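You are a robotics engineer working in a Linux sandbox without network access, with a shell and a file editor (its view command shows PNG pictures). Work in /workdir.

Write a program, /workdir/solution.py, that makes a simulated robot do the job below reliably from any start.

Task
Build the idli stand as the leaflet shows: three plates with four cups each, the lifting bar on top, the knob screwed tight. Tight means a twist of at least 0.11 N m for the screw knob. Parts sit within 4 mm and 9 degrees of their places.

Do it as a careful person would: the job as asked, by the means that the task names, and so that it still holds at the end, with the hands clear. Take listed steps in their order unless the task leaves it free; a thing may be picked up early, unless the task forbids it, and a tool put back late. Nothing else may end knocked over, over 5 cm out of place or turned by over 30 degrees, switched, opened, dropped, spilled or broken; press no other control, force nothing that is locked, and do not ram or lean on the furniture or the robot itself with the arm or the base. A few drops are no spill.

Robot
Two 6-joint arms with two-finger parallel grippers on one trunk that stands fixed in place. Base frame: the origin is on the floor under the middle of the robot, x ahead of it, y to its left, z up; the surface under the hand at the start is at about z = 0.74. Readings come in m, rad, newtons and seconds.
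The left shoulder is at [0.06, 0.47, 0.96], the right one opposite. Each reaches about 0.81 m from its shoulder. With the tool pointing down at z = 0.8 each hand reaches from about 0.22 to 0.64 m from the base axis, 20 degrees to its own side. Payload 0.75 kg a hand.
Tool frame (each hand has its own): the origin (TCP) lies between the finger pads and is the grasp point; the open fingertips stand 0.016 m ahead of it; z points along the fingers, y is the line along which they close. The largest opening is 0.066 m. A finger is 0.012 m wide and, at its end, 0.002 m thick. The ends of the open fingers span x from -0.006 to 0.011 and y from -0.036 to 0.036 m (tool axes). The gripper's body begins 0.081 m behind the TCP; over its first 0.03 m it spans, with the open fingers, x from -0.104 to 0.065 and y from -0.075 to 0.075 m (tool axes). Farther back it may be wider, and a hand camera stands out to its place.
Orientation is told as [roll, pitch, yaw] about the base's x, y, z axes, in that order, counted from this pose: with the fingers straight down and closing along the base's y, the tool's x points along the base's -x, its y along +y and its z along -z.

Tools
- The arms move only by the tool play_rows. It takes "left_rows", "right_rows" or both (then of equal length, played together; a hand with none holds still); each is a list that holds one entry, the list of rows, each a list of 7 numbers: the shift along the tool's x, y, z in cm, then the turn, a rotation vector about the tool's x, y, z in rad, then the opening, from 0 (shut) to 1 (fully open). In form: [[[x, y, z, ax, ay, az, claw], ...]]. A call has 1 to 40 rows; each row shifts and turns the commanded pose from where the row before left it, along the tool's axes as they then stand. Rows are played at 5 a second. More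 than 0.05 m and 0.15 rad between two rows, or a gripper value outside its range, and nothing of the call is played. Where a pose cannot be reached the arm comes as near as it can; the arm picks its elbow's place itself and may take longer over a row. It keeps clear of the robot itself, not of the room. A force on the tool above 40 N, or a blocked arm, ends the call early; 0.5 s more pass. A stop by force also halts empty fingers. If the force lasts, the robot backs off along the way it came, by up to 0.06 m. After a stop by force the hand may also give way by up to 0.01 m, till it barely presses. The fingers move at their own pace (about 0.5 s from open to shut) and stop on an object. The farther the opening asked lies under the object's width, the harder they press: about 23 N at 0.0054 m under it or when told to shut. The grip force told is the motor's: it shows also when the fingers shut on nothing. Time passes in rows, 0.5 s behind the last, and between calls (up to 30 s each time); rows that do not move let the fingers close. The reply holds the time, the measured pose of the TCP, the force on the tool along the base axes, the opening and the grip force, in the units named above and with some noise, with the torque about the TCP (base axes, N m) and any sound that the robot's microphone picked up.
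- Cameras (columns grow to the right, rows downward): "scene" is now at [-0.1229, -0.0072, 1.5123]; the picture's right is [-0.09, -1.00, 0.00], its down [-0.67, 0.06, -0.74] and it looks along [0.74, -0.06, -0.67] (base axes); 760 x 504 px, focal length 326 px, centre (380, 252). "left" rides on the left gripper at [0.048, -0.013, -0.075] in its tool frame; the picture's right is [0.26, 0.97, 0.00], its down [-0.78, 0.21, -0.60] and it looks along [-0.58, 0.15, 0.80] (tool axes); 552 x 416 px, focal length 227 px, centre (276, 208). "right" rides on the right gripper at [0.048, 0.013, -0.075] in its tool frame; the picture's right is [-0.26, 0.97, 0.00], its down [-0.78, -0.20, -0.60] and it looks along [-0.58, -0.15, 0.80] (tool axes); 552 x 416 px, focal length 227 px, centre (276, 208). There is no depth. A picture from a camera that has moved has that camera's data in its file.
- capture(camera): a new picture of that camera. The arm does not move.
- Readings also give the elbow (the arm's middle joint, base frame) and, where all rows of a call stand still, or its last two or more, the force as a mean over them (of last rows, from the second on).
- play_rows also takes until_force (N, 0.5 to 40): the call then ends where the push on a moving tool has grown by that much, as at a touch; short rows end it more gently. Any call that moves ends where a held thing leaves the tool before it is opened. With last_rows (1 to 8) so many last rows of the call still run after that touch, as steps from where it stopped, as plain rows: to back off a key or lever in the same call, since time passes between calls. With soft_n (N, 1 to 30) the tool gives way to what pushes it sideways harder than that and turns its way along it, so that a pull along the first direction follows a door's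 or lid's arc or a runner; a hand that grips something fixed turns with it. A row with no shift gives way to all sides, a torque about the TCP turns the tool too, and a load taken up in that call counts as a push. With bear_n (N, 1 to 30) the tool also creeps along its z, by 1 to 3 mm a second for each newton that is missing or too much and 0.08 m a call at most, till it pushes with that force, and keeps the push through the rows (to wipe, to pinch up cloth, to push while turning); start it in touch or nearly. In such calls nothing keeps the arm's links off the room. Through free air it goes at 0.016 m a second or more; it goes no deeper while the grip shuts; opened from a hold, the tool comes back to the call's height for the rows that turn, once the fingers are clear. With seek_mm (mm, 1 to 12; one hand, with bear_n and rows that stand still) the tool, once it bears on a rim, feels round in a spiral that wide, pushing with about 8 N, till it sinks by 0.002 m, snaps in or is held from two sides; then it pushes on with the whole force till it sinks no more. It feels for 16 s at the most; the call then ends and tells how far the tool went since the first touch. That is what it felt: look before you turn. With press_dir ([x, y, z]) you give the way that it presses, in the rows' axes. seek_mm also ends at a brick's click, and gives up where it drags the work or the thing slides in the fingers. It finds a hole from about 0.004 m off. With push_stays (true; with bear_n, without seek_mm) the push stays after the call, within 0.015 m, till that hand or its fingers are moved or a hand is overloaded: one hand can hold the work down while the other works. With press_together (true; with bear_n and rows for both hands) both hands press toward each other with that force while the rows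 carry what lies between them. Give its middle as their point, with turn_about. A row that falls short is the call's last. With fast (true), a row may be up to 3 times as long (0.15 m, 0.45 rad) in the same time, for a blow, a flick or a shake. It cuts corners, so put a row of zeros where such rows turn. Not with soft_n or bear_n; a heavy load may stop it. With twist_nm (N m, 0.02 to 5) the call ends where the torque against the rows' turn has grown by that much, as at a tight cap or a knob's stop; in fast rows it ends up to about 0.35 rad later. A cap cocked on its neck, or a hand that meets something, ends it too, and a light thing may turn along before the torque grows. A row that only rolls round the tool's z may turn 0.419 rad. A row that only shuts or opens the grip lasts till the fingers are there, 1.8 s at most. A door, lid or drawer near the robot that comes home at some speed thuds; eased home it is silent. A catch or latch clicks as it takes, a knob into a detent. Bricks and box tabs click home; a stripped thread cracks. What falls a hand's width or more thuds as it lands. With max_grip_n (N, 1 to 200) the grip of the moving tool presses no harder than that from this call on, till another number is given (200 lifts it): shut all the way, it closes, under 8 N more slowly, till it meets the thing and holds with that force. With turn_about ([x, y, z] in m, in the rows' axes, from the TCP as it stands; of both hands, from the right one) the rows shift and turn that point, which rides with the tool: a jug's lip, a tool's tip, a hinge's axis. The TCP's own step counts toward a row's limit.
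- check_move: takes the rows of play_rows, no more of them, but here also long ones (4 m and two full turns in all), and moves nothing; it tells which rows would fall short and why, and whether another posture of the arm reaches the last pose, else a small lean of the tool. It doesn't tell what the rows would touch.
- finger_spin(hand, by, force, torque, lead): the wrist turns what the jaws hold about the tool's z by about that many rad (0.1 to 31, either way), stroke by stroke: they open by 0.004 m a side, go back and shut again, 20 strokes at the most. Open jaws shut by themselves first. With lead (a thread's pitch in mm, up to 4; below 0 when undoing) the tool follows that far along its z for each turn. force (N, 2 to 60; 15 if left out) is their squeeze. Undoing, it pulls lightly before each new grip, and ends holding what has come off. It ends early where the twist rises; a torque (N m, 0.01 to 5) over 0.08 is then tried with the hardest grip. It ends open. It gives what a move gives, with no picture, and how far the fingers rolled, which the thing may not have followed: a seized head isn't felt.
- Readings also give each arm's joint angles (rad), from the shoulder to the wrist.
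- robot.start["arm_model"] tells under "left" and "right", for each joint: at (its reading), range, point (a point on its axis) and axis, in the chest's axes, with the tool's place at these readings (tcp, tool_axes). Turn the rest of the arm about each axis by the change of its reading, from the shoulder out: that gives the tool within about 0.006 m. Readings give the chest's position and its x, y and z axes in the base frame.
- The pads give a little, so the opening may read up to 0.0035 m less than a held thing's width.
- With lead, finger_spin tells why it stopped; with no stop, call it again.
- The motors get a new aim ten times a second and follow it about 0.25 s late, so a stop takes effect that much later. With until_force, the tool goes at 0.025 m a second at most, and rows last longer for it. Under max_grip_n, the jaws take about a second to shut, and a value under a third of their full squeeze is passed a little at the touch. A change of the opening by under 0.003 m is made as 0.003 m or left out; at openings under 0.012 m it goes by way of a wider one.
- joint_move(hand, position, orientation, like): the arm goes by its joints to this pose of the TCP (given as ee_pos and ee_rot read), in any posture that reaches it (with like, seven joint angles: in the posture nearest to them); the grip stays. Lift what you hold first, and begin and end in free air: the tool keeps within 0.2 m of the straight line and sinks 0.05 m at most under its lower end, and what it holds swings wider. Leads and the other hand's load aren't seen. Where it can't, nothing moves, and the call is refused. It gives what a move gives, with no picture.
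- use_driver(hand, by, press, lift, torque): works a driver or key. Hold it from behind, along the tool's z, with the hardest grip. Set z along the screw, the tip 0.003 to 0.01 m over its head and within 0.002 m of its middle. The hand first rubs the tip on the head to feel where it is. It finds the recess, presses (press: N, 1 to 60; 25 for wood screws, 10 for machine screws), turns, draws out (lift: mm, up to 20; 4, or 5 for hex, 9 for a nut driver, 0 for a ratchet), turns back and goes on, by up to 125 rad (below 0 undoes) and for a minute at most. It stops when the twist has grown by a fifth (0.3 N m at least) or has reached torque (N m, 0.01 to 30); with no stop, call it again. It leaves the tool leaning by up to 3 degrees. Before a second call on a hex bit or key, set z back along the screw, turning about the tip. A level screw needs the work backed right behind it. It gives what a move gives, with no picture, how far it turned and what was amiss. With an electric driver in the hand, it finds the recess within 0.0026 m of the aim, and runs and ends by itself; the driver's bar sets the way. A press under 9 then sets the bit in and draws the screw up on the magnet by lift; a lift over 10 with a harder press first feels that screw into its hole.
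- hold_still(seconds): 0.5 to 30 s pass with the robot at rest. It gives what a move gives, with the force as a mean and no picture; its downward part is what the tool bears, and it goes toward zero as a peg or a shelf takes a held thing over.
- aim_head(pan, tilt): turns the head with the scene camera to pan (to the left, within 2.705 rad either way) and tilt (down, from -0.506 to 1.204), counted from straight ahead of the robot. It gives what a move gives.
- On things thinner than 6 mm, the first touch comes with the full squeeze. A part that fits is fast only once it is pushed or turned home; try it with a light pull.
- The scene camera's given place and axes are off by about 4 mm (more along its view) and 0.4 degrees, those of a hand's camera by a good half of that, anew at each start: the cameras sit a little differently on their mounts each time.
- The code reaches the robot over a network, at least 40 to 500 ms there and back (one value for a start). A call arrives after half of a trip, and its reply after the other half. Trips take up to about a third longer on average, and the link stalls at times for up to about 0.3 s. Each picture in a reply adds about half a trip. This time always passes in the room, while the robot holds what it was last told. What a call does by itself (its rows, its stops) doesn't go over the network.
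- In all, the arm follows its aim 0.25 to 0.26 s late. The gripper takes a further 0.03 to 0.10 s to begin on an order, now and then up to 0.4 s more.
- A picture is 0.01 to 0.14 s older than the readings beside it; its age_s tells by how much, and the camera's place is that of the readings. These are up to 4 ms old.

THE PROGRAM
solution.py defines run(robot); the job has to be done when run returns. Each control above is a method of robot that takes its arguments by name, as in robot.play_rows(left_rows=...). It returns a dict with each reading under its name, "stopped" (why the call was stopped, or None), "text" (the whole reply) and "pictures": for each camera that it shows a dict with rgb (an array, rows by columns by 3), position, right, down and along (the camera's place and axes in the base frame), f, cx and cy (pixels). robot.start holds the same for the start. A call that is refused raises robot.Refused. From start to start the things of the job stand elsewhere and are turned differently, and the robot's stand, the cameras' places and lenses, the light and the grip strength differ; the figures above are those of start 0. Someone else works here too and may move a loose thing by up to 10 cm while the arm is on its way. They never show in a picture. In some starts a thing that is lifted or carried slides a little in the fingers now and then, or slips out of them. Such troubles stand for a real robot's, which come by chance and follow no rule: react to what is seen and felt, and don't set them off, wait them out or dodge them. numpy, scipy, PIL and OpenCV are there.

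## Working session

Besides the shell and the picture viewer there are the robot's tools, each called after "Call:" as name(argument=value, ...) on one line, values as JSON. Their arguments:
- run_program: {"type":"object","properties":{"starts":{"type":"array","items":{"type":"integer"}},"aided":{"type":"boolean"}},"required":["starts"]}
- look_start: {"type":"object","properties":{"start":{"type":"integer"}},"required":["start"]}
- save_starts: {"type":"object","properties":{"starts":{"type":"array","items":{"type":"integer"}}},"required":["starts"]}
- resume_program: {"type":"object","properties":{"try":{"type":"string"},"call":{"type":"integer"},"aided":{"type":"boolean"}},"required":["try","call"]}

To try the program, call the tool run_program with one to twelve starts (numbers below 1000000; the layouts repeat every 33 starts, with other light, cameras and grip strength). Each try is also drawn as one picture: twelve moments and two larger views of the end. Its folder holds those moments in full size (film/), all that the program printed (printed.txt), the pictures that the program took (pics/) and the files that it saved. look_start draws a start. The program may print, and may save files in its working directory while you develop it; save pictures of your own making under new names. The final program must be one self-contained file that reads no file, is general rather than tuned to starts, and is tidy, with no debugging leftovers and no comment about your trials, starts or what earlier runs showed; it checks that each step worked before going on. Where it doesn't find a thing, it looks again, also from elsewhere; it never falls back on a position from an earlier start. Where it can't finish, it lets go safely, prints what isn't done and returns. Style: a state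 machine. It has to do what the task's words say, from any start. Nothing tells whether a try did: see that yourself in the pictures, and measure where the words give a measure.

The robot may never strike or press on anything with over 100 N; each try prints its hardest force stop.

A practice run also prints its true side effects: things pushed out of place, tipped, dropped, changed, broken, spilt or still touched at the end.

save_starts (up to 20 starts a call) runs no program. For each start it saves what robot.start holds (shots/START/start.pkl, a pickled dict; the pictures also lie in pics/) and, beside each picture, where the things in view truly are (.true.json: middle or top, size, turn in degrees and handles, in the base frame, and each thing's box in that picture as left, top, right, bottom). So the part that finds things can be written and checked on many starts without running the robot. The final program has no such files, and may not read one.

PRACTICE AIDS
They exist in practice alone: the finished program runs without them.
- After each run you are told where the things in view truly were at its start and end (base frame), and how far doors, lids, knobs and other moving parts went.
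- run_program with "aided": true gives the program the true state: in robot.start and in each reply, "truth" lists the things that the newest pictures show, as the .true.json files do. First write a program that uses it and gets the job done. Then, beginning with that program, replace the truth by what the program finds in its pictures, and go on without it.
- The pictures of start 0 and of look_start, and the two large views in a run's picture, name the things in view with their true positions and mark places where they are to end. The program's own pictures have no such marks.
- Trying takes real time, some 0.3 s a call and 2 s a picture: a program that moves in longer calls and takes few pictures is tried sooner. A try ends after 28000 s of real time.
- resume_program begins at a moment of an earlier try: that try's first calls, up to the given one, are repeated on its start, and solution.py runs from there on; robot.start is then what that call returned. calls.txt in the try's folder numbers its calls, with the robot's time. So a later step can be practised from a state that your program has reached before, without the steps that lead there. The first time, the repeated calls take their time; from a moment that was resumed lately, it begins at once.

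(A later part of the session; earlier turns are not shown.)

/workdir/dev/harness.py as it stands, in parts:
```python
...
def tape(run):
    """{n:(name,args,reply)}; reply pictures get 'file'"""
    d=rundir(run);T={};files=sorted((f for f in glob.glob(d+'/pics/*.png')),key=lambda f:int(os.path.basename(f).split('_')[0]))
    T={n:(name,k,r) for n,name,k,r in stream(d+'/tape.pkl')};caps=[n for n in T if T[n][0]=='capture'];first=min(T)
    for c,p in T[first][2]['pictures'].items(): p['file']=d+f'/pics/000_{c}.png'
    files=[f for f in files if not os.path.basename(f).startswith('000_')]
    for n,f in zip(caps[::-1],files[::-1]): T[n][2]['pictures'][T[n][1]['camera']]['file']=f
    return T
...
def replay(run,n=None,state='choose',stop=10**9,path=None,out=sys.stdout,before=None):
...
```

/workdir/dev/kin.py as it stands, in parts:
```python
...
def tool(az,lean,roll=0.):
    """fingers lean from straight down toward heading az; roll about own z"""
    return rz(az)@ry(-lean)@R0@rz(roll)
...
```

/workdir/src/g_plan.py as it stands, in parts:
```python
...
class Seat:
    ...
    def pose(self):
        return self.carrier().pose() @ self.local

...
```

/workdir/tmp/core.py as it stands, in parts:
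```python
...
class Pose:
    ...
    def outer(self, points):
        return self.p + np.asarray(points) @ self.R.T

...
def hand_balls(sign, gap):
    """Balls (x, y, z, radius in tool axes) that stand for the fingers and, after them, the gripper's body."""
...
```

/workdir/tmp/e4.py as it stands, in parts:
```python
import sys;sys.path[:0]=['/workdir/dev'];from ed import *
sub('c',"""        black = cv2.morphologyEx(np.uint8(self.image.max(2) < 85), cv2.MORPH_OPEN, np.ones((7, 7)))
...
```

Call:
run_program(starts=[2,8,11,12,15,16,18,19,21,22,26,27], aided=true)

```text
start 2: the program ran to its end; ended at 1103 s after 460 calls; force stops 0; side effects: none; picture: runs/021_start2/film.png
truly, at the start (base frame, m): idli stand middle [0.453, -0.045, 0.841], turned -84.0 degrees; idli plate middle [0.523, 0.326, 0.774], turned -90.0 degrees; idli cup middle [0.328, -0.196, 0.765], turned 83.0 degrees; idli cup middle [0.291, -0.316, 0.765], turned -22.0 degrees; idli cup middle [0.36, -0.459, 0.756], turned -38.0 degrees; idli cup middle [0.506, -0.451, 0.756], turned 75.0 degrees; idli plate middle [0.523, 0.154, 0.774], turned -79.0 degrees; idli cup middle [0.397, -0.28, 0.765], turned -90.0 degrees; idli cup middle [0.284, -0.422, 0.76], turned 1.0 degrees; idli cup middle [0.435, -0.209, 0.765], turned 47.0 degrees; idli cup middle [0.399, -0.385, 0.765], turned -1.0 degrees; idli plate middle [0.351, 0.326, 0.774], turned -68.0 degrees; idli cup middle [0.495, -0.362, 0.765], turned 99.0 degrees; idli cup middle [0.579, -0.078, 0.756], turned -119.0 degrees; idli cup middle [0.642, -0.281, 0.756], turned 25.0 degrees; idli cup middle [0.648, -0.459, 0.756], turned -13.0 degrees
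truly, at the end (base frame, m): idli stand middle [0.361, -0.045, 0.841], turned -127.0 degrees; idli plate middle [0.361, -0.046, 0.891], turned -127.0 degrees; idli cup middle [0.353, 0.003, 0.768], turned 116.0 degrees; idli cup middle [0.355, 0.0, 0.868], turned 36.0 degrees; idli cup middle [0.315, -0.053, 0.868], turned 144.0 degrees; idli plate middle [0.361, -0.045, 0.791], turned -124.0 degrees; idli cup middle [0.315, -0.055, 0.768], turned -61.0 degrees; idli cup middle [0.409, -0.04, 0.868], turned 86.0 degrees; idli cup middle [0.353, 0.001, 0.818], turned 67.0 degrees; idli plate middle [0.361, -0.046, 0.841], turned -124.0 degrees; idli cup middle [0.37, -0.091, 0.818], turned 129.0 degrees; idli cup middle [0.37, -0.091, 0.768], turned -77.0 degrees; idli cup middle [0.315, -0.055, 0.818], turned 57.0 degrees; idli cup middle [0.368, -0.092, 0.868], turned 38.0 degrees; lifting bar middle [0.361, -0.046, 0.922], turned -38.0 degrees; screw knob middle [0.361, -0.045, 0.941], turned -118.0 degrees
The stand is built and the knob is tight.
seated 17 tight True troubles 0 real 1558 cpu 107

start 8: the program ran to its end; ended at 1114 s after 428 calls; force stops 0; side effects: none; picture: runs/021_start8/film.png
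truly, at the start (base frame, m): idli stand middle [0.432, 0.006, 0.841], turned -92.0 degrees; idli plate middle [0.529, 0.362, 0.774], turned -95.0 degrees; idli cup middle [0.462, -0.305, 0.765], turned -5.0 degrees; idli cup middle [0.317, -0.23, 0.765], turned -90.0 degrees; idli cup middle [0.294, -0.321, 0.765], turned 33.0 degrees; idli cup middle [0.397, -0.148, 0.765], turned -90.0 degrees; idli plate middle [0.515, 0.19, 0.774], turned -84.0 degrees; idli cup middle [0.397, -0.23, 0.765], turned -90.0 degrees; idli cup middle [0.397, -0.312, 0.765], turned -90.0 degrees; idli cup middle [0.477, -0.148, 0.765], turned -90.0 degrees; idli cup middle [0.477, -0.23, 0.765], turned -90.0 degrees; idli plate middle [0.358, 0.376, 0.774], turned -73.0 degrees; idli cup middle [0.345, -0.407, 0.756], turned 149.0 degrees; idli cup middle [0.565, -0.055, 0.756], turned -145.0 degrees; idli cup middle [0.57, -0.25, 0.765], turned 139.0 degrees; idli cup middle [0.571, -0.391, 0.756], turned -6.0 degrees
truly, at the end (base frame, m): idli stand middle [0.334, 0.0, 0.841], turned -119.0 degrees; idli plate middle [0.334, 0.0, 0.891], turned -113.0 degrees; idli cup middle [0.379, 0.02, 0.868], turned 65.0 degrees; idli cup middle [0.35, -0.043, 0.768], turned -83.0 degrees; idli cup middle [0.291, -0.015, 0.818], turned 88.0 degrees; idli plate middle [0.334, 0.0, 0.791], turned -115.0 degrees; idli cup middle [0.318, 0.044, 0.768], turned -57.0 degrees; idli cup middle [0.319, 0.046, 0.818], turned -47.0 degrees; idli plate middle [0.335, 0.0, 0.841], turned -115.0 degrees; idli cup middle [0.352, -0.043, 0.868], turned 154.0 degrees; idli cup middle [0.288, -0.015, 0.768], turned -124.0 degrees; idli cup middle [0.316, 0.046, 0.868], turned 163.0 degrees; idli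 cup middle [0.29, -0.017, 0.868], turned 46.0 degrees; lifting bar middle [0.334, 0.0, 0.922], turned -119.0 degrees; screw knob middle [0.334, 0.0, 0.941], turned -19.0 degrees; green chopping board middle [0.437, 0.283, 0.744], turned -95.0 degrees
The stand is built and the knob is tight.
seated 17 tight True troubles 0 real 1587 cpu 93

start 11: the program ran to its end; ended at 1421 s after 430 calls; force stops 1, the hardest at 49 N; side effects: none; picture: runs/021_start11/film.png
truly, at the start (base frame, m): idli stand middle [0.412, 0.013, 0.841], turned -103.0 degrees; idli plate middle [0.523, 0.376, 0.774], turned -90.0 degrees; idli cup middle [0.317, -0.148, 0.765], turned -90.0 degrees; idli cup middle [0.366, -0.387, 0.756], turned 58.0 degrees; idli cup middle [0.278, -0.33, 0.765], turned 16.0 degrees; idli cup middle [0.397, -0.148, 0.765], turned -90.0 degrees; idli plate middle [0.523, 0.204, 0.774], turned -79.0 degrees; idli cup middle [0.404, -0.267, 0.765], turned -119.0 degrees; idli cup middle [0.446, -0.408, 0.756], turned -148.0 degrees; idli cup middle [0.477, -0.148, 0.765], turned -90.0 degrees; idli cup middle [0.477, -0.23, 0.765], turned -90.0 degrees; idli plate middle [0.325, 0.358, 0.774], turned 100.0 degrees; idli cup middle [0.293, -0.233, 0.765], turned -150.0 degrees; idli cup middle [0.587, -0.129, 0.765], turned 171.0 degrees; idli cup middle [0.624, -0.216, 0.761], turned -49.0 degrees; idli cup middle [0.588, -0.382, 0.761], turned -160.0 degrees
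truly, at the end (base frame, m): idli stand middle [0.338, 0.011, 0.841], turned -125.0 degrees; idli plate middle [0.338, 0.011, 0.891], turned -124.0 degrees; idli cup middle [0.344, -0.035, 0.818], turned 88.0 degrees; idli cup middle [0.291, 0.005, 0.818], turned 87.0 degrees; idli plate middle [0.337, 0.011, 0.791], turned -124.0 degrees; idli cup middle [0.329, 0.059, 0.868], turned -135.0 degrees; idli cup middle [0.29, 0.002, 0.768], turned -75.0 degrees; idli plate middle [0.338, 0.011, 0.841], turned 52.0 degrees; idli cup middle [0.325, -0.167, 0.765], turned 97.0 degrees; idli cup middle [0.291, 0.002, 0.868], turned -1.0 degrees; idli cup middle [0.387, 0.02, 0.868], turned -57.0 degrees; lifting bar middle [0.392, 0.205, 0.755], turned -90.0 degrees; screw knob middle [0.322, 0.205, 0.762], turned 90.0 degrees; green chopping board middle [0.437, 0.29, 0.744], turned -90.0 degrees; blue chopping board middle [0.437, -0.23, 0.744], turned -90.0 degrees
fetch: the right arm was stopped: stopped in row 7 (right hand): the held thing left the tool; the commanded pose is now the measured one
choose: no way to bring a cup to its place
choose: no way to bring a cup to its place
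choose: no way to bring a cup to its place
choose: no way to bring a cup to its place
fetch: the right arm was stopped: stopped in row 13 (right hand): the force on the tool passed its limit at 49 N (the readings are from after the stop); the commanded pose is now the measured one
choose: no way to bring a cup to its place
choose: no way to bring a cup to its place
choose: no way to bring a cup to its place
choose: no way to bring a cup to its place
choose: no way to bring a cup to its place
choose: no way to bring a cup to its place
choose: no way to bring a cup to its place
choose: no way to bring a cup to its place
choose: no way to bring a cup to its place
choose: no way to bring a cup to its place
choose: no way to bring a cup to its place
Not done: step 7 (cup), step 8 (bar), step 9 (knob), screwing the knob tight
seated 14 tight False troubles 17 real 1787 cpu 451

start 12: the program ran to its end; ended at 1092 s after 435 calls; force stops 0; side effects: none; picture: runs/021_start12/film.png
truly, at the start (base frame, m): idli stand middle [0.445, 0.013, 0.841], turned -83.0 degrees; idli plate middle [0.523, 0.376, 0.774], turned -90.0 degrees; idli cup middle [0.317, -0.148, 0.765], turned -90.0 degrees; idli cup middle [0.317, -0.23, 0.765], turned -90.0 degrees; idli cup middle [0.342, -0.312, 0.765], turned 111.0 degrees; idli cup middle [0.447, -0.315, 0.765], turned 99.0 degrees; idli plate middle [0.523, 0.204, 0.774], turned -79.0 degrees; idli cup middle [0.397, -0.23, 0.765], turned -90.0 degrees; idli cup middle [0.319, -0.409, 0.756], turned -19.0 degrees; idli cup middle [0.477, -0.148, 0.765], turned -90.0 degrees; idli cup middle [0.477, -0.23, 0.765], turned -90.0 degrees; idli plate middle [0.351, 0.376, 0.774], turned -68.0 degrees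; idli cup middle [0.454, -0.4, 0.756], turned -98.0 degrees; idli cup middle [0.547, -0.193, 0.765], turned 92.0 degrees; idli cup middle [0.662, -0.234, 0.756], turned -70.0 degrees; idli cup middle [0.55, -0.267, 0.765], turned 97.0 degrees
truly, at the end (base frame, m): idli stand middle [0.332, -0.01, 0.841], turned -127.0 degrees; idli plate middle [0.332, -0.01, 0.891], turned -127.0 degrees; idli cup middle [0.338, -0.055, 0.768], turned -93.0 degrees; idli cup middle [0.286, -0.018, 0.818], turned 137.0 degrees; idli plate middle [0.332, -0.01, 0.791], turned -127.0 degrees; idli cup middle [0.284, -0.017, 0.768], turned -85.0 degrees; idli cup middle [0.339, -0.056, 0.868], turned -23.0 degrees; idli plate middle [0.332, -0.01, 0.841], turned -125.0 degrees; idli cup middle [0.286, -0.016, 0.868], turned -36.0 degrees; idli cup middle [0.326, 0.038, 0.868], turned -31.0 degrees; idli cup middle [0.38, -0.003, 0.868], turned 137.0 degrees; lifting bar middle [0.332, -0.01, 0.922], turned 142.0 degrees; screw knob middle [0.332, -0.01, 0.941], turned 86.0 degrees; green chopping board middle [0.437, 0.29, 0.744], turned -90.0 degrees; blue chopping board middle [0.437, -0.23, 0.744], turned -90.0 degrees
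fetch: the bar is not where it was
The stand is built and the knob is tight.
seated 17 tight True troubles 1 real 1520 cpu 93

start 15: the program ran to its end; ended at 1246 s after 508 calls; force stops 0; side effects: none; picture: runs/021_start15/film.png
truly, at the start (base frame, m): idli stand middle [0.495, 0.01, 0.841], turned -88.0 degrees; idli plate middle [0.635, 0.374, 0.774], turned -89.0 degrees; idli cup middle [0.39, -0.408, 0.756], turned -63.0 degrees; idli cup middle [0.403, -0.284, 0.765], turned 27.0 degrees; idli cup middle [0.584, -0.396, 0.756], turned -88.0 degrees; idli cup middle [0.497, -0.148, 0.765], turned -90.0 degrees; idli plate middle [0.637, 0.202, 0.774], turned -78.0 degrees; idli cup middle [0.58, -0.295, 0.765], turned -6.0 degrees; idli cup middle [0.497, -0.312, 0.765], turned -90.0 degrees; idli cup middle [0.409, -0.202, 0.765], turned -45.0 degrees; idli cup middle [0.577, -0.23, 0.765], turned -90.0 degrees; idli plate middle [0.467, 0.431, 0.774], turned 90.0 degrees; idli cup middle [0.512, -0.409, 0.756], turned 162.0 degrees; idli cup middle [0.641, -0.126, 0.765], turned 88.0 degrees; idli cup middle [0.724, -0.244, 0.756], turned -163.0 degrees; idli cup middle [0.702, -0.389, 0.756], turned -44.0 degrees
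truly, at the end (base frame, m): idli stand middle [0.398, -0.024, 0.841], turned -126.0 degrees; idli plate middle [0.398, -0.023, 0.891], turned -126.0 degrees; idli cup middle [0.406, -0.07, 0.868], turned -82.0 degrees; idli cup middle [0.405, -0.07, 0.768], turned 36.0 degrees; idli cup middle [0.391, 0.024, 0.868], turned -48.0 degrees; idli plate middle [0.398, -0.024, 0.791], turned -127.0 degrees; idli cup middle [0.406, -0.07, 0.818], turned 28.0 degrees; idli cup middle [0.392, 0.024, 0.818], turned -41.0 degrees; idli plate middle [0.398, -0.023, 0.841], turned 54.0 degrees; idli cup middle [0.446, -0.015, 0.868], turned -126.0 degrees; idli cup middle [0.352, -0.031, 0.768], turned 81.0 degrees; idli cup middle [0.352, -0.03, 0.818], turned -155.0 degrees; idli cup middle [0.352, -0.03, 0.868], turned -2.0 degrees; lifting bar middle [0.398, -0.024, 0.922], turned -126.0 degrees; screw knob middle [0.398, -0.024, 0.941], turned 72.0 degrees
fetch: the fingers have closed to 0 mm on the cup
The stand is built and the knob is tight.
seated 17 tight True troubles 1 real 1696 cpu 94

start 16: the program ran to its end; ended at 1191 s after 452 calls; force stops 0; side effects: none; picture: runs/021_start16/film.png
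truly, at the start (base frame, m): idli stand middle [0.434, 0.019, 0.841], turned -7.0 degrees; idli plate middle [0.514, 0.417, 0.774], turned 25.0 degrees; idli cup middle [0.387, -0.305, 0.765], turned -158.0 degrees; idli cup middle [0.317, -0.23, 0.765], turned -90.0 degrees; idli cup middle [0.317, -0.312, 0.765], turned -90.0 degrees; idli cup middle [0.397, -0.148, 0.765], turned -90.0 degrees; idli plate middle [0.523, 0.204, 0.774], turned -79.0 degrees; idli cup middle [0.379, -0.212, 0.765], turned -90.0 degrees; idli cup middle [0.278, -0.4, 0.756], turned -102.0 degrees; idli cup middle [0.48, -0.201, 0.765], turned -70.0 degrees; idli cup middle [0.373, -0.409, 0.756], turned 36.0 degrees; idli plate middle [0.317, 0.432, 0.774], turned -178.0 degrees; idli cup middle [0.471, -0.346, 0.765], turned 129.0 degrees; idli cup middle [0.601, -0.039, 0.756], turned -78.0 degrees; idli cup middle [0.624, -0.229, 0.761], turned -84.0 degrees; idli cup middle [0.573, -0.348, 0.765], turned -123.0 degrees
truly, at the end (base frame, m): idli stand middle [0.335, -0.005, 0.841], turned -30.0 degrees; idli plate middle [0.335, -0.006, 0.891], turned -29.0 degrees; idli cup middle [0.321, 0.043, 0.818], turned -81.0 degrees; idli cup middle [0.348, -0.052, 0.768], turned -90.0 degrees; idli plate middle [0.335, -0.005, 0.791], turned -119.0 degrees; idli cup middle [0.383, 0.008, 0.868], turned 5.0 degrees; idli cup middle [0.289, -0.017, 0.768], turned -40.0 degrees; idli cup middle [0.322, 0.04, 0.868], turned 109.0 degrees; idli plate middle [0.334, -0.005, 0.841], turned 150.0 degrees; idli cup middle [0.29, -0.017, 0.818], turned -175.0 degrees; idli cup middle [0.29, -0.02, 0.868], turned -103.0 degrees; idli cup middle [0.347, -0.05, 0.868], turned -86.0 degrees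; lifting bar middle [0.335, -0.006, 0.922], turned 61.0 degrees; screw knob middle [0.335, -0.005, 0.941], turned 30.0 degrees; green chopping board middle [0.437, 0.29, 0.744], turned -90.0 degrees; blue chopping board middle [0.437, -0.23, 0.744], turned -90.0 degrees
The stand is built and the knob is tight.
seated 17 tight True troubles 0 real 1572 cpu 92

start 18: the program ran to its end; ended at 1012 s after 413 calls; force stops 0; side effects: none; picture: runs/021_start18/film.png
truly, at the start (base frame, m): idli stand middle [0.501, 0.008, 0.841], turned -90.0 degrees; idli plate middle [0.678, 0.436, 0.774], turned -28.0 degrees; idli cup middle [0.417, -0.148, 0.765], turned -90.0 degrees; idli cup middle [0.409, -0.266, 0.765], turned -1.0 degrees; idli cup middle [0.373, -0.37, 0.76], turned -136.0 degrees; idli cup middle [0.515, -0.154, 0.765], turned 104.0 degrees; idli plate middle [0.623, 0.204, 0.774], turned -79.0 degrees; idli cup middle [0.481, -0.227, 0.765], turned 107.0 degrees; idli cup middle [0.497, -0.312, 0.765], turned -90.0 degrees; idli cup middle [0.564, -0.241, 0.765], turned 180.0 degrees; idli cup middle [0.497, -0.402, 0.756], turned -176.0 degrees; idli plate middle [0.417, 0.44, 0.774], turned -91.0 degrees; idli cup middle [0.605, -0.397, 0.756], turned 103.0 degrees; idli cup middle [0.69, -0.113, 0.765], turned -90.0 degrees; idli cup middle [0.642, -0.226, 0.765], turned 113.0 degrees; idli cup middle [0.68, -0.305, 0.765], turned -79.0 degrees
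truly, at the end (base frame, m): idli stand middle [0.394, -0.014, 0.841], turned -124.0 degrees; idli plate middle [0.394, -0.014, 0.891], turned -130.0 degrees; idli cup middle [0.348, -0.025, 0.768], turned 29.0 degrees; idli cup middle [0.35, -0.026, 0.818], turned -45.0 degrees; idli cup middle [0.384, 0.032, 0.768], turned 113.0 degrees; idli plate middle [0.393, -0.014, 0.791], turned -121.0 degrees; idli cup middle [0.405, -0.06, 0.768], turned 115.0 degrees; idli cup middle [0.383, 0.032, 0.818], turned -29.0 degrees; idli cup middle [0.443, -0.011, 0.868], turned -115.0 degrees; idli plate middle [0.394, -0.014, 0.841], turned -120.0 degrees; idli cup middle [0.346, -0.019, 0.868], turned 155.0 degrees; idli cup middle [0.399, -0.062, 0.868], turned -37.0 degrees; idli cup middle [0.406, -0.059, 0.818], turned 154.0 degrees; idli cup middle [0.39, 0.035, 0.868], turned -46.0 degrees; lifting bar middle [0.394, -0.014, 0.922], turned -125.0 degrees; screw knob middle [0.394, -0.014, 0.947], turned 0.0 degrees
tighten: the right arm cannot reach
tighten: the right arm cannot reach
tighten: the right arm cannot reach
tighten: the right arm cannot reach
tighten: the right arm cannot reach
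tighten: the right arm cannot reach
tighten: the right arm cannot reach
tighten: the right arm cannot reach
tighten: the right arm cannot reach
tighten: the right arm cannot reach
tighten: the right arm cannot reach
tighten: the right arm cannot reach
tighten: the right arm cannot reach
tighten: the right arm cannot reach
tighten: the right arm cannot reach
tighten: the right arm cannot reach
tighten: the right arm cannot reach
Not done: screwing the knob tight
seated 17 tight False troubles 17 real 1162 cpu 101

start 19: the program ran to its end; ended at 1134 s after 456 calls; force stops 0; side effects: none; picture: runs/021_start19/film.png
truly, at the start (base frame, m): idli stand middle [0.469, 0.016, 0.841], turned -85.0 degrees; idli plate middle [0.573, 0.376, 0.774], turned -90.0 degrees; idli cup middle [0.367, -0.148, 0.765], turned -90.0 degrees; idli cup middle [0.546, -0.301, 0.765], turned -134.0 degrees; idli cup middle [0.367, -0.312, 0.765], turned -90.0 degrees; idli cup middle [0.447, -0.148, 0.765], turned -90.0 degrees; idli plate middle [0.573, 0.204, 0.774], turned -79.0 degrees; idli cup middle [0.447, -0.23, 0.765], turned -90.0 degrees; idli cup middle [0.52, -0.394, 0.756], turned -83.0 degrees; idli cup middle [0.519, -0.215, 0.765], turned 31.0 degrees; idli cup middle [0.387, -0.404, 0.756], turned 54.0 degrees; idli plate middle [0.401, 0.376, 0.774], turned -68.0 degrees; idli cup middle [0.456, -0.303, 0.765], turned -52.0 degrees; idli cup middle [0.635, -0.049, 0.756], turned -99.0 degrees; idli cup middle [0.607, -0.23, 0.765], turned -90.0 degrees; idli cup middle [0.7, -0.252, 0.756], turned -38.0 degrees
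truly, at the end (base frame, m): idli stand middle [0.354, -0.025, 0.841], turned -124.0 degrees; idli plate middle [0.354, -0.025, 0.891], turned -123.0 degrees; idli cup middle [0.4, -0.015, 0.868], turned -90.0 degrees; idli cup middle [0.344, 0.022, 0.818], turned -32.0 degrees; idli plate middle [0.353, -0.025, 0.791], turned -123.0 degrees; idli cup middle [0.363, -0.07, 0.768], turned -67.0 degrees; idli cup middle [0.364, -0.071, 0.868], turned -53.0 degrees; idli cup middle [0.307, -0.036, 0.768], turned 8.0 degrees; idli cup middle [0.344, 0.022, 0.868], turned 122.0 degrees; idli plate middle [0.353, -0.025, 0.841], turned -122.0 degrees; idli cup middle [0.308, -0.035, 0.818], turned -61.0 degrees; idli cup middle [0.307, -0.035, 0.868], turned -8.0 degrees; lifting bar middle [0.354, -0.025, 0.922], turned -125.0 degrees; screw knob middle [0.354, -0.025, 0.941], turned 40.0 degrees; green chopping board middle [0.487, 0.29, 0.744], turned -90.0 degrees
fetch: the fingers have closed to 0 mm on the cup
fetch: the right arm was stopped: stopped in row 6 (right hand): the held thing left the tool; the commanded pose is now the measured one
carry: the cup is not held as it was
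The stand is built and the knob is tight.
seated 17 tight True troubles 3 real 1567 cpu 105

start 21: the program ran to its end; ended at 1558 s after 566 calls; force stops 0; side effects: none; picture: runs/021_start21/film.png
truly, at the start (base frame, m): idli stand middle [0.429, -0.046, 0.841], turned 117.0 degrees; idli plate middle [0.657, 0.354, 0.774], turned 94.0 degrees; idli cup middle [0.367, -0.198, 0.765], turned -90.0 degrees; idli cup middle [0.328, -0.281, 0.765], turned 7.0 degrees; idli cup middle [0.367, -0.362, 0.765], turned -90.0 degrees; idli cup middle [0.447, -0.198, 0.765], turned -90.0 degrees; idli plate middle [0.6, 0.149, 0.774], turned -175.0 degrees; idli cup middle [0.441, -0.272, 0.765], turned -51.0 degrees; idli cup middle [0.502, -0.442, 0.756], turned -100.0 degrees; idli cup middle [0.527, -0.198, 0.765], turned -90.0 degrees; idli cup middle [0.389, -0.45, 0.756], turned -21.0 degrees; idli plate middle [0.401, 0.326, 0.774], turned -68.0 degrees; idli cup middle [0.487, -0.357, 0.765], turned 106.0 degrees; idli cup middle [0.66, -0.142, 0.756], turned -101.0 degrees; idli cup middle [0.687, -0.282, 0.756], turned 61.0 degrees; idli cup middle [0.743, -0.369, 0.756], turned -162.0 degrees
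truly, at the end (base frame, m): idli stand middle [0.375, -0.051, 0.841], turned 62.0 degrees; idli plate middle [0.375, -0.051, 0.891], turned 66.0 degrees; idli cup middle [0.392, -0.094, 0.818], turned -76.0 degrees; idli cup middle [0.358, -0.007, 0.768], turned -71.0 degrees; idli plate middle [0.375, -0.051, 0.791], turned 156.0 degrees; idli cup middle [0.331, -0.068, 0.768], turned -10.0 degrees; idli cup middle [0.392, -0.097, 0.868], turned -63.0 degrees; idli cup middle [0.392, -0.094, 0.768], turned -61.0 degrees; idli cup middle [0.358, -0.008, 0.868], turned 40.0 degrees; idli plate middle [0.375, -0.051, 0.841], turned -114.0 degrees; idli cup middle [0.331, -0.069, 0.818], turned 153.0 degrees; idli cup middle [0.359, -0.006, 0.818], turned -137.0 degrees; idli cup middle [0.422, -0.033, 0.868], turned 82.0 degrees; idli cup middle [0.332, -0.068, 0.868], turned -141.0 degrees; lifting bar middle [0.375, -0.051, 0.922], turned -113.0 degrees; screw knob middle [0.72, -0.072, 0.755], turned -160.0 degrees
verify: the knob does not sit right
Not done: step 9 (knob), screwing the knob tight
seated 16 tight False troubles 1 real 1730 cpu 206

start 22: the program ran to its end; ended at 1071 s after 440 calls; force stops 0; side effects: none; picture: runs/021_start22/film.png
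truly, at the start (base frame, m): idli stand middle [0.44, -0.048, 0.841], turned -73.0 degrees; idli plate middle [0.591, 0.386, 0.774], turned -125.0 degrees; idli cup middle [0.303, -0.243, 0.765], turned -33.0 degrees; idli cup middle [0.364, -0.456, 0.756], turned 17.0 degrees; idli cup middle [0.29, -0.323, 0.765], turned -162.0 degrees; idli cup middle [0.387, -0.219, 0.765], turned 172.0 degrees; idli plate middle [0.53, 0.154, 0.774], turned -79.0 degrees; idli cup middle [0.487, -0.455, 0.756], turned -150.0 degrees; idli cup middle [0.409, -0.317, 0.765], turned -170.0 degrees; idli cup middle [0.477, -0.198, 0.765], turned -90.0 degrees; idli cup middle [0.487, -0.349, 0.765], turned -86.0 degrees; idli plate middle [0.371, 0.398, 0.774], turned -175.0 degrees; idli cup middle [0.279, -0.449, 0.756], turned 68.0 degrees; idli cup middle [0.591, -0.073, 0.756], turned -129.0 degrees; idli cup middle [0.557, -0.28, 0.765], turned -90.0 degrees; idli cup middle [0.588, -0.397, 0.765], turned 146.0 degrees
truly, at the end (base frame, m): idli stand middle [0.355, -0.052, 0.841], turned -38.0 degrees; idli plate middle [0.355, -0.052, 0.891], turned 140.0 degrees; idli cup middle [0.309, -0.062, 0.768], turned -3.0 degrees; idli cup middle [0.353, -0.004, 0.868], turned 94.0 degrees; idli cup middle [0.345, -0.004, 0.768], turned -146.0 degrees; idli plate middle [0.355, -0.052, 0.791], turned -123.0 degrees; idli cup middle [0.359, -0.1, 0.868], turned -157.0 degrees; idli cup middle [0.349, -0.005, 0.818], turned -117.0 degrees; idli cup middle [0.361, -0.099, 0.818], turned -53.0 degrees; idli plate middle [0.355, -0.052, 0.841], turned 142.0 degrees; idli cup middle [0.402, -0.047, 0.868], turned 162.0 degrees; idli cup middle [0.366, -0.098, 0.768], turned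 -94.0 degrees; idli cup middle [0.308, -0.058, 0.818], turned -56.0 degrees; idli cup middle [0.307, -0.057, 0.868], turned -163.0 degrees; lifting bar middle [0.355, -0.052, 0.922], turned 53.0 degrees; screw knob middle [0.355, -0.052, 0.941], turned -114.0 degrees
The stand is built and the knob is tight.
seated 17 tight True troubles 0 real 1478 cpu 90

start 26: the program ran to its end; ended at 1098 s after 465 calls; force stops 0; side effects: none; picture: runs/021_start26/film.png
truly, at the start (base frame, m): idli stand middle [0.52, 0.017, 0.841], turned -84.0 degrees; idli plate middle [0.649, 0.375, 0.774], turned -90.0 degrees; idli cup middle [0.472, -0.242, 0.765], turned -56.0 degrees; idli cup middle [0.353, -0.217, 0.761], turned 102.0 degrees; idli cup middle [0.352, -0.342, 0.761], turned 159.0 degrees; idli cup middle [0.497, -0.148, 0.765], turned -90.0 degrees; idli plate middle [0.648, 0.203, 0.774], turned -79.0 degrees; idli cup middle [0.563, -0.241, 0.765], turned 81.0 degrees; idli cup middle [0.492, -0.399, 0.756], turned -7.0 degrees; idli cup middle [0.571, -0.165, 0.765], turned 112.0 degrees; idli cup middle [0.484, -0.328, 0.765], turned 110.0 degrees; idli plate middle [0.449, 0.426, 0.774], turned -22.0 degrees; idli cup middle [0.57, -0.343, 0.765], turned 100.0 degrees; idli cup middle [0.648, -0.109, 0.765], turned -66.0 degrees; idli cup middle [0.736, -0.23, 0.756], turned -49.0 degrees; idli cup middle [0.676, -0.408, 0.756], turned 81.0 degrees
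truly, at the end (base frame, m): idli stand middle [0.391, -0.023, 0.841], turned -125.0 degrees; idli plate middle [0.39, -0.023, 0.891], turned -125.0 degrees; idli cup middle [0.394, -0.07, 0.768], turned -35.0 degrees; idli cup middle [0.436, -0.015, 0.868], turned -30.0 degrees; idli plate middle [0.391, -0.024, 0.791], turned -130.0 degrees; idli cup middle [0.381, 0.024, 0.868], turned -13.0 degrees; idli cup middle [0.342, -0.027, 0.768], turned 131.0 degrees; idli cup middle [0.399, -0.069, 0.818], turned 134.0 degrees; idli plate middle [0.391, -0.024, 0.841], turned -35.0 degrees; idli cup middle [0.344, -0.031, 0.818], turned 142.0 degrees; idli cup middle [0.399, -0.069, 0.868], turned 6.0 degrees; idli cup middle [0.344, -0.031, 0.868], turned 140.0 degrees; lifting bar middle [0.391, -0.024, 0.922], turned -124.0 degrees; screw knob middle [0.391, -0.023, 0.941], turned 166.0 degrees
fetch: the right arm was stopped: stopped in row 5 (right hand): the held thing left the tool; the commanded pose is now the measured one
carry: the cup is not held as it was
carry: the cup is not held as it was
carry: the cup is not held as it was
The stand is built and the knob is tight.
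seated 17 tight True troubles 4 real 1561 cpu 118

start 27: the program ran to its end; ended at 1078 s after 451 calls; force stops 0; side effects: none; picture: runs/021_start27/film.png
truly, at the start (base frame, m): idli stand middle [0.566, 0.001, 0.841], turned -88.0 degrees; idli plate middle [0.613, 0.374, 0.774], turned -90.0 degrees; idli cup middle [0.357, -0.176, 0.761], turned 110.0 degrees; idli cup middle [0.417, -0.23, 0.765], turned -90.0 degrees; idli cup middle [0.448, -0.405, 0.756], turned 113.0 degrees; idli cup middle [0.497, -0.148, 0.765], turned -90.0 degrees; idli plate middle [0.613, 0.202, 0.774], turned -79.0 degrees; idli cup middle [0.507, -0.291, 0.765], turned -143.0 degrees; idli cup middle [0.41, -0.311, 0.765], turned -165.0 degrees; idli cup middle [0.577, -0.148, 0.765], turned -90.0 degrees; idli cup middle [0.593, -0.241, 0.765], turned 54.0 degrees; idli plate middle [0.405, 0.444, 0.774], turned 98.0 degrees; idli cup middle [0.535, -0.405, 0.756], turned -62.0 degrees; idli cup middle [0.696, -0.12, 0.765], turned -107.0 degrees; idli cup middle [0.723, -0.216, 0.761], turned -90.0 degrees; idli cup middle [0.614, -0.35, 0.765], turned 167.0 degrees
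truly, at the end (base frame, m): idli stand middle [0.4, -0.031, 0.841], turned -135.0 degrees; idli plate middle [0.4, -0.031, 0.841], turned -135.0 degrees; idli cup middle [0.402, -0.078, 0.768], turned -9.0 degrees; idli cup middle [0.447, -0.032, 0.868], turned 173.0 degrees; idli plate middle [0.4, -0.032, 0.791], turned -133.0 degrees; idli cup middle [0.354, -0.034, 0.768], turned -85.0 degrees; idli cup middle [0.4, -0.078, 0.818], turned 70.0 degrees; idli plate middle [0.4, -0.031, 0.891], turned 45.0 degrees; idli cup middle [0.4, -0.079, 0.868], turned -49.0 degrees; idli cup middle [0.353, -0.031, 0.818], turned -136.0 degrees; idli cup middle [0.353, -0.031, 0.868], turned -129.0 degrees; idli cup middle [0.399, 0.017, 0.868], turned -179.0 degrees; lifting bar middle [0.4, -0.031, 0.922], turned -135.0 degrees; screw knob middle [0.4, -0.031, 0.941], turned -41.0 degrees
The stand is built and the knob is tight.
seated 17 tight True troubles 0 real 1507 cpu 101
```

```bash
cd /workdir; grep -v "  move" runs/021_start11/log.txt | grep -B8 -A12 RAISED | cut -c1-190 | head -90
```

```text
 148    413    look r C10:54/1.5 C14:66 c6?:38/1.7 C12:52/5.6 C16:77 c11?:48
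 151    431    look r C10:68 C8:69/1.4 C9:67/1.8 c7?:21 c13?:44
 151    431 carry -> lower cpu 2.9 gap 48.1 F [-3.6 -9.2 -0.2]
 155    439 lower -> verify cpu 0.0 
 156    439    look r P1:65 C10:74/1.5 C8:70/1.2 C9:73 C6:54/1.4
 156    439 verify -> choose cpu 0.4 miss 0.0 0.0mm 0.0deg
 156    439 choose -> fetch cpu 0.1 C6 at [ 0.29  -0.234  0.749] tilt 1 right lean 40 worth 3.6 seat 2
 159    456    look r C6:82/1.6
 164    467 fetch RAISED Trouble('the right arm was stopped: stopped in row 7 (right hand): the held thing left the tool; the commanded pose is now the measured one')
 166    471 recover -> choose cpu 0.0 
 166    471 choose -> search cpu 0.0 
 169    478    look r C12:80/1.9 C15:65/1.3 C7:64 C11:69 c13?:47/1.4
 169    478 search -> choose cpu 2.5 
 169    478 choose -> examine cpu 0.0 
 171    482    look r c6?:61/22.3 C7:78 C9:65/1.2 C14:50
 171    482 examine -> choose cpu 1.6 
 171    482 choose -> fetch cpu 0.2 C13 at [ 0.474 -0.232  0.749] tilt 0 right lean 40 worth 3.8 seat 2
 173    490    look r S0:52/1.8 C13:82/2.1 C7:75 C14:71 c9?:42
 176    498 fetch -> carry cpu 0.5 gap 47.5 F [-0.6  0.  -4.6]
 177    498    look r C13:76 s0?:4 C7:82 C14:74/1.4 c6?:48/2.0 c9?:42/1.4 C10:62
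 179    502    look r P1:82/1.3 C13:72 C9:81 B4:51
--
 334    894    look r C17:77/1.2
 337    902 fetch -> carry cpu 0.3 gap 48.0 F [-1.4 -0.8 -4.3]
 338    902    look r C17:76
 340    910    look r P3:80 C17:68 C11:66 B4:64 K5:67/1.5
 340    910 carry -> lower cpu 1.2 gap 48.0 F [-0.2  1.2  0.2]
 348    925 lower -> verify cpu 0.1 
 349    925    look r P3:68 C17:73/1.5 C12:59/2.4 B4:58 C11:53 C16:63/1.2 C6:62/2.2 K5:69
 349    925 verify -> choose cpu 0.5 miss 0.0 0.0mm 0.0deg
 349    925 choose RAISED Trouble('no way to bring a cup to its place')
 351    950 recover -> choose cpu 0.0 
 351    950 choose -> examine cpu 0.0 
 353    954    look r C6:65/1.3 C16:72 c7?:44/1.9
 353    954 examine -> choose cpu 0.3 
 353    954 choose RAISED Trouble('no way to bring a cup to its place')
 355    982 recover -> choose cpu 0.0 
 355    982 choose -> examine cpu 0.0 
 357    983    look r C6:62 C15:59/1.6 C13:60 C16:69 C7:52/1.5
 359    988    look r P3:73/1.3 P2:65 S0:74/1.9 C6:57/2.3 c15?:50 C13:50/1.9 c17?:30 C16:50/1.2 C12:57 C7:57 C10:59 c9?:42 C11:52
 359    988 examine -> choose cpu 1.0 
 359    988 choose RAISED Trouble('no way to bring a cup to its place')
 361   1014 recover -> choose cpu 0.0 
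 361   1014 choose -> examine cpu 0.0 
 363   1018    look r C6:67 C15:61 C13:70 C16:70 c7?:45
 363   1018 examine -> choose cpu 0.4 
 363   1018 choose RAISED Trouble('no way to bring a cup to its place')
 365   1043 recover -> choose cpu 0.0 
 365   1043 choose -> examine cpu 0.0 
 367   1045    look r C6:66 C16:75 C7:55
 367   1045 examine -> choose cpu 0.3 
 367   1045 choose -> fetch cpu 15.4 C6 at [ 0.322 -0.168  0.781] tilt 178 right lean 125 worth -2.7 seat None
 369   1068    look r C6:81/3.1 C10:72/2.6
 370   1072 fetch RAISED Trouble('the right arm was stopped: stopped in row 13 (right hand): the force on the tool passed its limit at 49 N (the readings are from after the stop); the comman
 372   1075 recover -> choose cpu 0.0 
 372   1075 choose RAISED Trouble('no way to bring a cup to its place')
 374   1102 recover -> choose cpu 0.0 
 374   1102 choose -> examine cpu 0.0 
 377   1109    look r C6:65 C15:62 C13:56 C16:76 C7:51
 379   1114    look r P3:69 P2:66 S0:62/1.2 C6:61/1.3 C15:52 c13?:43/1.2 c17?:30 C16:52 C12:56 C7:52 C10:61/1.3 c9?:34 c11?:48
 379   1114 examine -> choose cpu 1.2 
 379   1114 choose RAISED Trouble('no way to bring a cup to its place')
 381   1134 recover -> choose cpu 0.0 
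 381   1134 choose -> examine cpu 0.0 
 383   1138    look r C6:69 C15:62 C13:61 C16:76 C7:51
 383   1138 examine -> choose cpu 0.3 
 383   1138 choose RAISED Trouble('no way to bring a cup to its place')
 385   1165 recover -> choose cpu 0.0 
 385   1165 choose -> examine cpu 0.0 
 387   1167    look r C6:64 C15:58 C13:61 C16:80 c7?:49
 389   1172    look r P3:72 P2:63 S0:62 C6:62/1.7 c15?:46 c13?:47 c17?:24 c16?:50 C12:52/2.1 c7?:49 C10:69 c9?:34 c11?:46
 389   1172 examine -> choose cpu 1.0 
 389   1172 choose RAISED Trouble('no way to bring a cup to its place')
 391   1197 recover -> choose cpu 0.0 
 391   1197 choose -> examine cpu 0.0 
 393   1201    look r C6:62/1.3 C15:60 C13:61 C16:75 c7?:43
 395   1206    look r P3:70 P2:61 S0:72 C6:58/1.3 C15:50 c13?:49 c17?:29 C16:52 C12:52 C7:52 C10:50 c9?:41 C11:59
 395   1206 examine -> choose cpu 1.0 
 395   1206 choose RAISED Trouble('no way to bring a cup to its place')
 397   1231 recover -> choose cpu 0.0 
 397   1231 choose -> examine cpu 0.0 
 399   1235    look r C6:62 C15:59 C13:58 C16:73 C7:51
 401   1240    look r P3:69 P2:64 S0:60 C6:62/1.4 C15:51 C13:57 c17?:19 c16?:47 C12:53 C7:53 C10:56 c9?:44 C11:51
 401   1240 examine -> choose cpu 1.0 
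 401   1240 choose RAISED Trouble('no way to bring a cup to its place')
 403   1265 recover -> choose cpu 0.0 
 403   1265 choose -> examine cpu 0.0 
 405   1269    look r C6:64/1.3 C15:60 C13:63 C16:75 c7?:45
 407   1274    look r P3:71 P2:61 S0:71 C6:62 C15:53 c13?:45 c17?:30/1.5 c16?:49 C12:51 C7:52 C10:60 c9?:45 C11:58
 407   1274 examine -> choose cpu 1.0 
```

View /workdir/runs/021_start11/film.png

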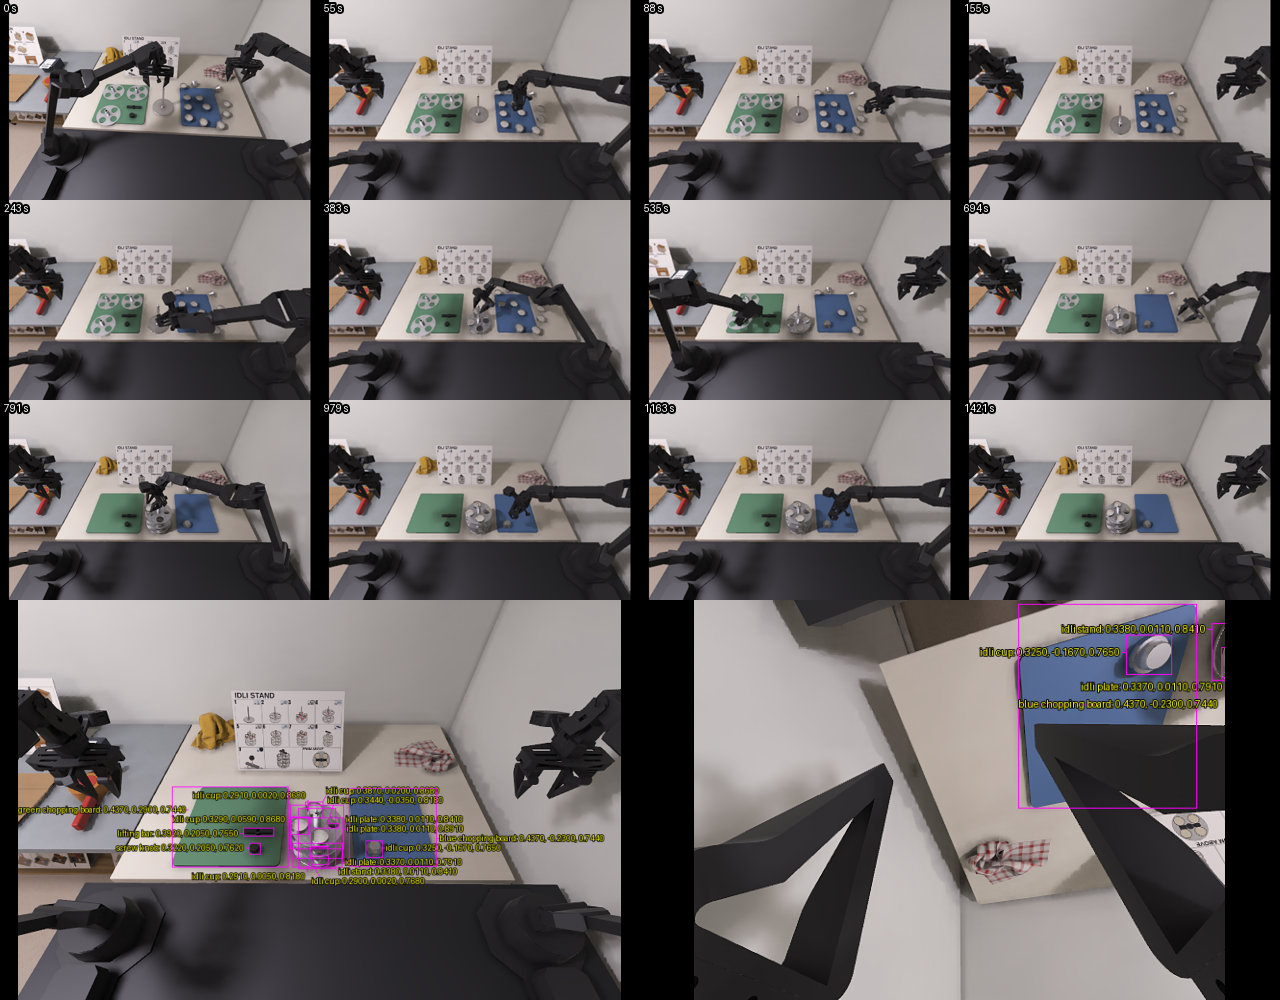

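```bash
cd /workdir; awk '$1>=367 && $1<=372' runs/021_start11/log.txt | cut -c1-200; cat > tmp/h1.py <<'E'
import sys;sys.path[:0]=['/workdir/dev'];from lib import *;import harness as H,io
C,job=H.replay('021_start11',367,'choose',370,out=io.StringIO());a=job.right
T=H.tape('021_start11');print(T[370][2]['text'][:900])
p=a.pose();print(p.p,p.axis,p.R[:,0],'plan',job.plan and job.plan.tool.p)
b=C.hand_balls(1,.066);P=p.outer(b[:,:3]);z=P[:,2]-b[:,3];o=np.argsort(z)[:6];print(np.c_[b[o]*1e3,P[o],z[o]])
print([(x['name'],x['centre'],x['tilt']) for x in T[369][2]['truth'] if x['centre'][1]<-.1])
E
python tmp/h1.py; echo; grep -v "  move" runs/021_start18/log.txt | grep -m1 -B14 -A3 RAISED | cut -c1-170; grep "slide ->" runs/021_start18/log.txt; echo; grep -B22 -A25 RAISED runs/021_start21/log.txt | cut -c1-170
```

```text
 367   1045    look r C6:66 C16:75 C7:55
 367   1045 examine -> choose cpu 0.3 
 367   1045 choose -> fetch cpu 15.4 C6 at [ 0.322 -0.168  0.781] tilt 178 right lean 125 worth -2.7 seat None
 368   1068       move r 0.035 miss [ 2.9 -1.8 -1.3] [-0.4 -0.4 -0.5] F [1.5 0.8 1.6]
 369   1068    look r C6:81/3.1 C10:72/2.6
 370   1072 fetch RAISED Trouble('the right arm was stopped: stopped in row 13 (right hand): the force on the tool passed its limit at 49 N (the readings are from after the stop); the commanded pose i
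 372   1075       move r 0.008 miss [4.9 1.1 9.7] [ 0.9 -1.6 -0.3] F [ 2.7  1.  -4.1]
 372   1075 recover -> choose cpu 0.0 
 372   1075 choose RAISED Trouble('no way to bring a cup to its place')
fetch: the right arm was stopped: stopped in row 13 (right hand): the force on the tool passed its limit at 49 N (the readings are from after the stop); the commanded pose is now the measured one
end 371 wanted play_rows
clock: 1071.7
left_ee_pos: [0.2671, 0.4478, 1.0838]
left_ee_rot: [-0.07, 0.012, 0.033]
left_ft_force: [0.4, -0.3, -0.5]
left_wrist_torque: [-0.02, 0.0, -0.01]
left_finger_gap: 0.0459
left_grip_force: 0.1
left_joint angles: [0.04, -0.492, 0.0, 1.962, 0.072, 1.679, 0.079]
left_elbow: [-0.029, 0.474, 1.2532]
right_ee_pos: [0.302, -0.1794, 0.7646]
right_ee_rot: [0.105, 0.887, -1.874]
right_ft_force: [-1.7, 1.0, 5.7]
right_wrist_torque: [-1.03, 0.34, -0.34]
right_finger_gap: 0.066
right_grip_force: 0.0
right_joint angles: [0.705, 0.531, 0.0, 2.519, 2.679, 0.808, -0.033]
right_elbow: [0.2149, -0.3381, 1.1891]
right joints allow a turn about the tool's z of: [0.524, -2.967]
chest position: [-0.0001, -0.0001, 0.96]
chest axes: [[1.0, 0.0001, 0.0001], [-0.0001, 1.0, -0.0001], [-0.0001, 0.0001, 1.0]]
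head pan, tilt: [0.002, 0.85]
stops so far: 1, the hardest at 49 N
stopped in row 13 (right hand):
[ 0.315 -0.186  0.768] [ 0.371  0.699 -0.612] [0.252 0.558 0.791] plan [ 0.318 -0.18   0.76 ]
[[ -89.     -10.    -114.      18.       0.242   -0.311    0.767    0.749]
 [ -89.      10.    -114.      18.       0.259   -0.32     0.768    0.75 ]
 [ -89.     -10.    -124.      18.       0.238   -0.318    0.773    0.755]
 [ -89.      10.    -124.      18.       0.256   -0.327    0.774    0.756]
 [  -1.5    -35.      16.       0.       0.29    -0.16     0.756    0.756]
 [  -1.5    -33.      16.       0.       0.291   -0.161    0.756    0.756]]
[('idli cup', [0.325, -0.167, 0.765], 180), ('blue chopping board', [0.437, -0.23, 0.744], 0)]

 330    860 lower -> verify cpu 0.0 
 331    860    look l B4:65/1.9 C16:77/1.6 C14:65/3.1 C12:76 C17:62
 331    860 verify -> choose cpu 0.4 miss 0.0 0.0mm 0.0deg
 331    860 choose -> fetch cpu 0.1 K5 at [0.4   0.236 0.748] tilt 1 left lean 30 worth 3.7 seat 16
 333    864    look l K5:66/1.3 C16:79 c12?:8 c15?:45/9.3 c6?:28/2.2
 336    873 fetch -> carry cpu 0.4 gap 31.2 F [-0.8 -0.3 -3.8]
 337    873    look l K5:76
 339    881    look l B4:70/1.5 K5:63 C14:71/1.4 C12:67/1.9 C17:57
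 339    881 carry -> lower cpu 1.2 gap 31.2 F [ 0.9 -1.2  2.7]
 344    891 lower -> verify cpu 0.0 
 345    891    look l B4:70 C16:82 C14:60 C12:72/1.7 K5:54/2.4 C17:60
 345    891 verify -> choose cpu 0.5 miss 0.0 -0.7mm 0.0deg
 345    891 choose -> tighten cpu 0.0 
 348    900    look r B4:58/1.3 C12:81 C17:71/1.3 K5:64 C14:68
 348    900 tighten RAISED Trouble('the right arm cannot reach')
 350    905 recover -> choose cpu 0.0 
 350    905 choose -> tighten cpu 0.0 
 352    907    look r B4:64/2.0 C12:81 C17:73/1.2 K5:61 C16:67 C14:74
  61    174 slide -> choose cpu 3.2 gap 55.8 F [-4.5  3.3  0.6] stand [ 0.395 -0.021  0.74 ] -125.5

 380   1059 choose -> fetch cpu 0.1 K5 at [0.392 0.139 0.748] tilt 2 left lean 30 worth 3.7 seat 16
 382   1072       move l 0.035 miss [ 2.  -2.6  0.3] [ 0.1 -0.6  0.3] F [ 1.1 -0.3  2.3]
 383   1072    look l K5:65/1.7
 384   1076       move l 0.008 miss [ 2.4 -0.3  0.8] [ 0.2 -0.8 -0.1] F [0.2 0.2 2. ]
 385   1078       move l 0.004 miss [ 1.7 -0.6  0.2] [-0.  -0.3 -0. ] F [ 2.8 -5.6 -3. ]
 387   1083       move l 0.012 miss [ 2.2 -2.1  0.3] [-0.4 -0.5  0.1] F [ 0.1 -1.  -2.4]
 387   1083 fetch -> carry cpu 0.4 gap 30.6 F [ 0.1 -1.  -2.4]
 388   1083    look l K5:85/1.8
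 389   1091       move l 0.022 miss [0.6 0.2 3.9] [ 0.1 -0.1  0.4] F [ 3.3 -7.8  0.5]
 390   1091    look l B4:73/2.3 K5:81 C14:76/1.7 c16?:43 c15?:49
 390   1091 carry -> lower cpu 1.2 gap 30.6 F [ 3.3 -7.8  0.5]
 391   1094       move l 0.008 miss [-0.7 -0.4 -1.5] [0.1 0.1 0.2] F [ 2.  -7.2  0.5]
 392   1095       move l 0.004 miss [-0.   0.9  0.4] [ 0.   0.1 -0.1] F [  3.6 -10.3   1. ]
 393   1097       move l 0.004 miss [0.8 0.2 2. ] [-0.1 -0.1 -0.1] F [-2.9  7.  -1.7]
 394   1098       move l 0.004 miss [ 1.6  2.8 -3.2] [ 0.7 -0.1  0.5] F [ 0.5 -0.9  1.7]
 395   1100       move l 0.004 miss [ 1.5 -2.4  5.2] [-0.6 -0.2 -0.1] F [ 0.4 -0.9 -2.5]
 396   1102       move l 0.007 miss [ 0.9 -1.6  7.3] [-1.1 -0.5 -0.3] F [ 2.2 -7.7  5.8]
 398   1106       move l 0.008 miss [0.2 1.7 0.4] [0.4 0.3 0.3] F [ 0.4 -0.5 -1.4]
 398   1106 lower -> verify cpu 0.1 
 399   1106    look l B4:78 C14:80/2.5 C16:55 k5?:-1/2.5 C15:58/1.3
 400   1110       move l 0.035 miss [ 0.1 -2.4  2.8] [-0.7  0.2  0.3] F [ 2.7 -7.8  1.8]
 401   1110    look l B4:74 C14:77 C15:64 c16?:19 k5?:5/2.7
 401   1110 verify RAISED Trouble('the knob does not sit right')
 403   1115       move l 0.008 miss [1.5 0.4 0.2] [ 0.1 -0.   0.1] F [ 0.3 -0.5 -2.5]
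 403   1115 recover -> choose cpu 0.0 
 403   1115 choose -> search cpu 0.0 
 404   1120       move l 0.035 miss [1.5 3.3 2.7] [ 0.4 -0.3  0. ] F [ 3.9 -0.8  2. ]
 405   1123       move r 0.035 miss [ 0.3 -0.6  0.2] [ 0.1  0.1 -0.1] F [-2.1 -3.2  0.5]
 406   1123    look r P3:86 B4:69 C17:67/2.3 C16:64/2.3 C14:66/1.9 c15?:45/1.3
 406   1123 search -> choose cpu 2.3 
 406   1123 choose -> search cpu 0.0 
 407   1130       move r 0.035 miss [-1.4  0.4 -0.1] [0.2 0.1 0.2] F [-5.  -3.6 -0.9]
 408   1130    look r P3:79 B4:66/1.5 C16:75/2.2 C17:66 C15:76/2.1
 408   1130 search -> choose cpu 1.5 
 408   1130 choose -> search cpu 0.0 
 409   1136       move r 0.035 miss [ 1.5 -0.8  1.2] [ 0.7 -0.   0.9] F [3.9 1.  2. ]
 410   1141       move l 0.035 miss [-1.3 -1.2 -2.4] [0.2 0.3 0.4] F [-2.7  4.1  0. ]
 411   1141    look l P3:77 B4:55 C14:67 C17:66 C15:51
 411   1141 search -> choose cpu 1.8 
 411   1141 choose -> search cpu 0.0 
 412   1147       move l 0.035 miss [ 0.7  1.  -2.4] [ 0.6  0.1 -0.1] F [-2.2  5.8 -1.8]
 413   1147    look l P3:77 B4:68 C17:76 C14:75 C16:60 C15:61
 413   1147 search -> choose cpu 2.0 
 413   1147 choose -> search cpu 0.0 
 414   1154       move l 0.035 miss [-0.6  0.9  2.4] [ 0.3 -0.4  0.1] F [ 4.3 -1.4  2.4]
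 415   1161       move r 0.035 miss [ 1.1  1.2 -0.9] [ 0.7  0.1 -0. ] F [ 0.9 -0.6  1.6]
 416   1161    look r p3?:44 P2:59/1.5 B4:68 C16:57 c12?:43 c9?:28/1.8 C17:55 C11:55 C10:68/2.0 c6?:7 C13:71 C8:61/1.9
 416   1161 search -> choose cpu 1.1 
```

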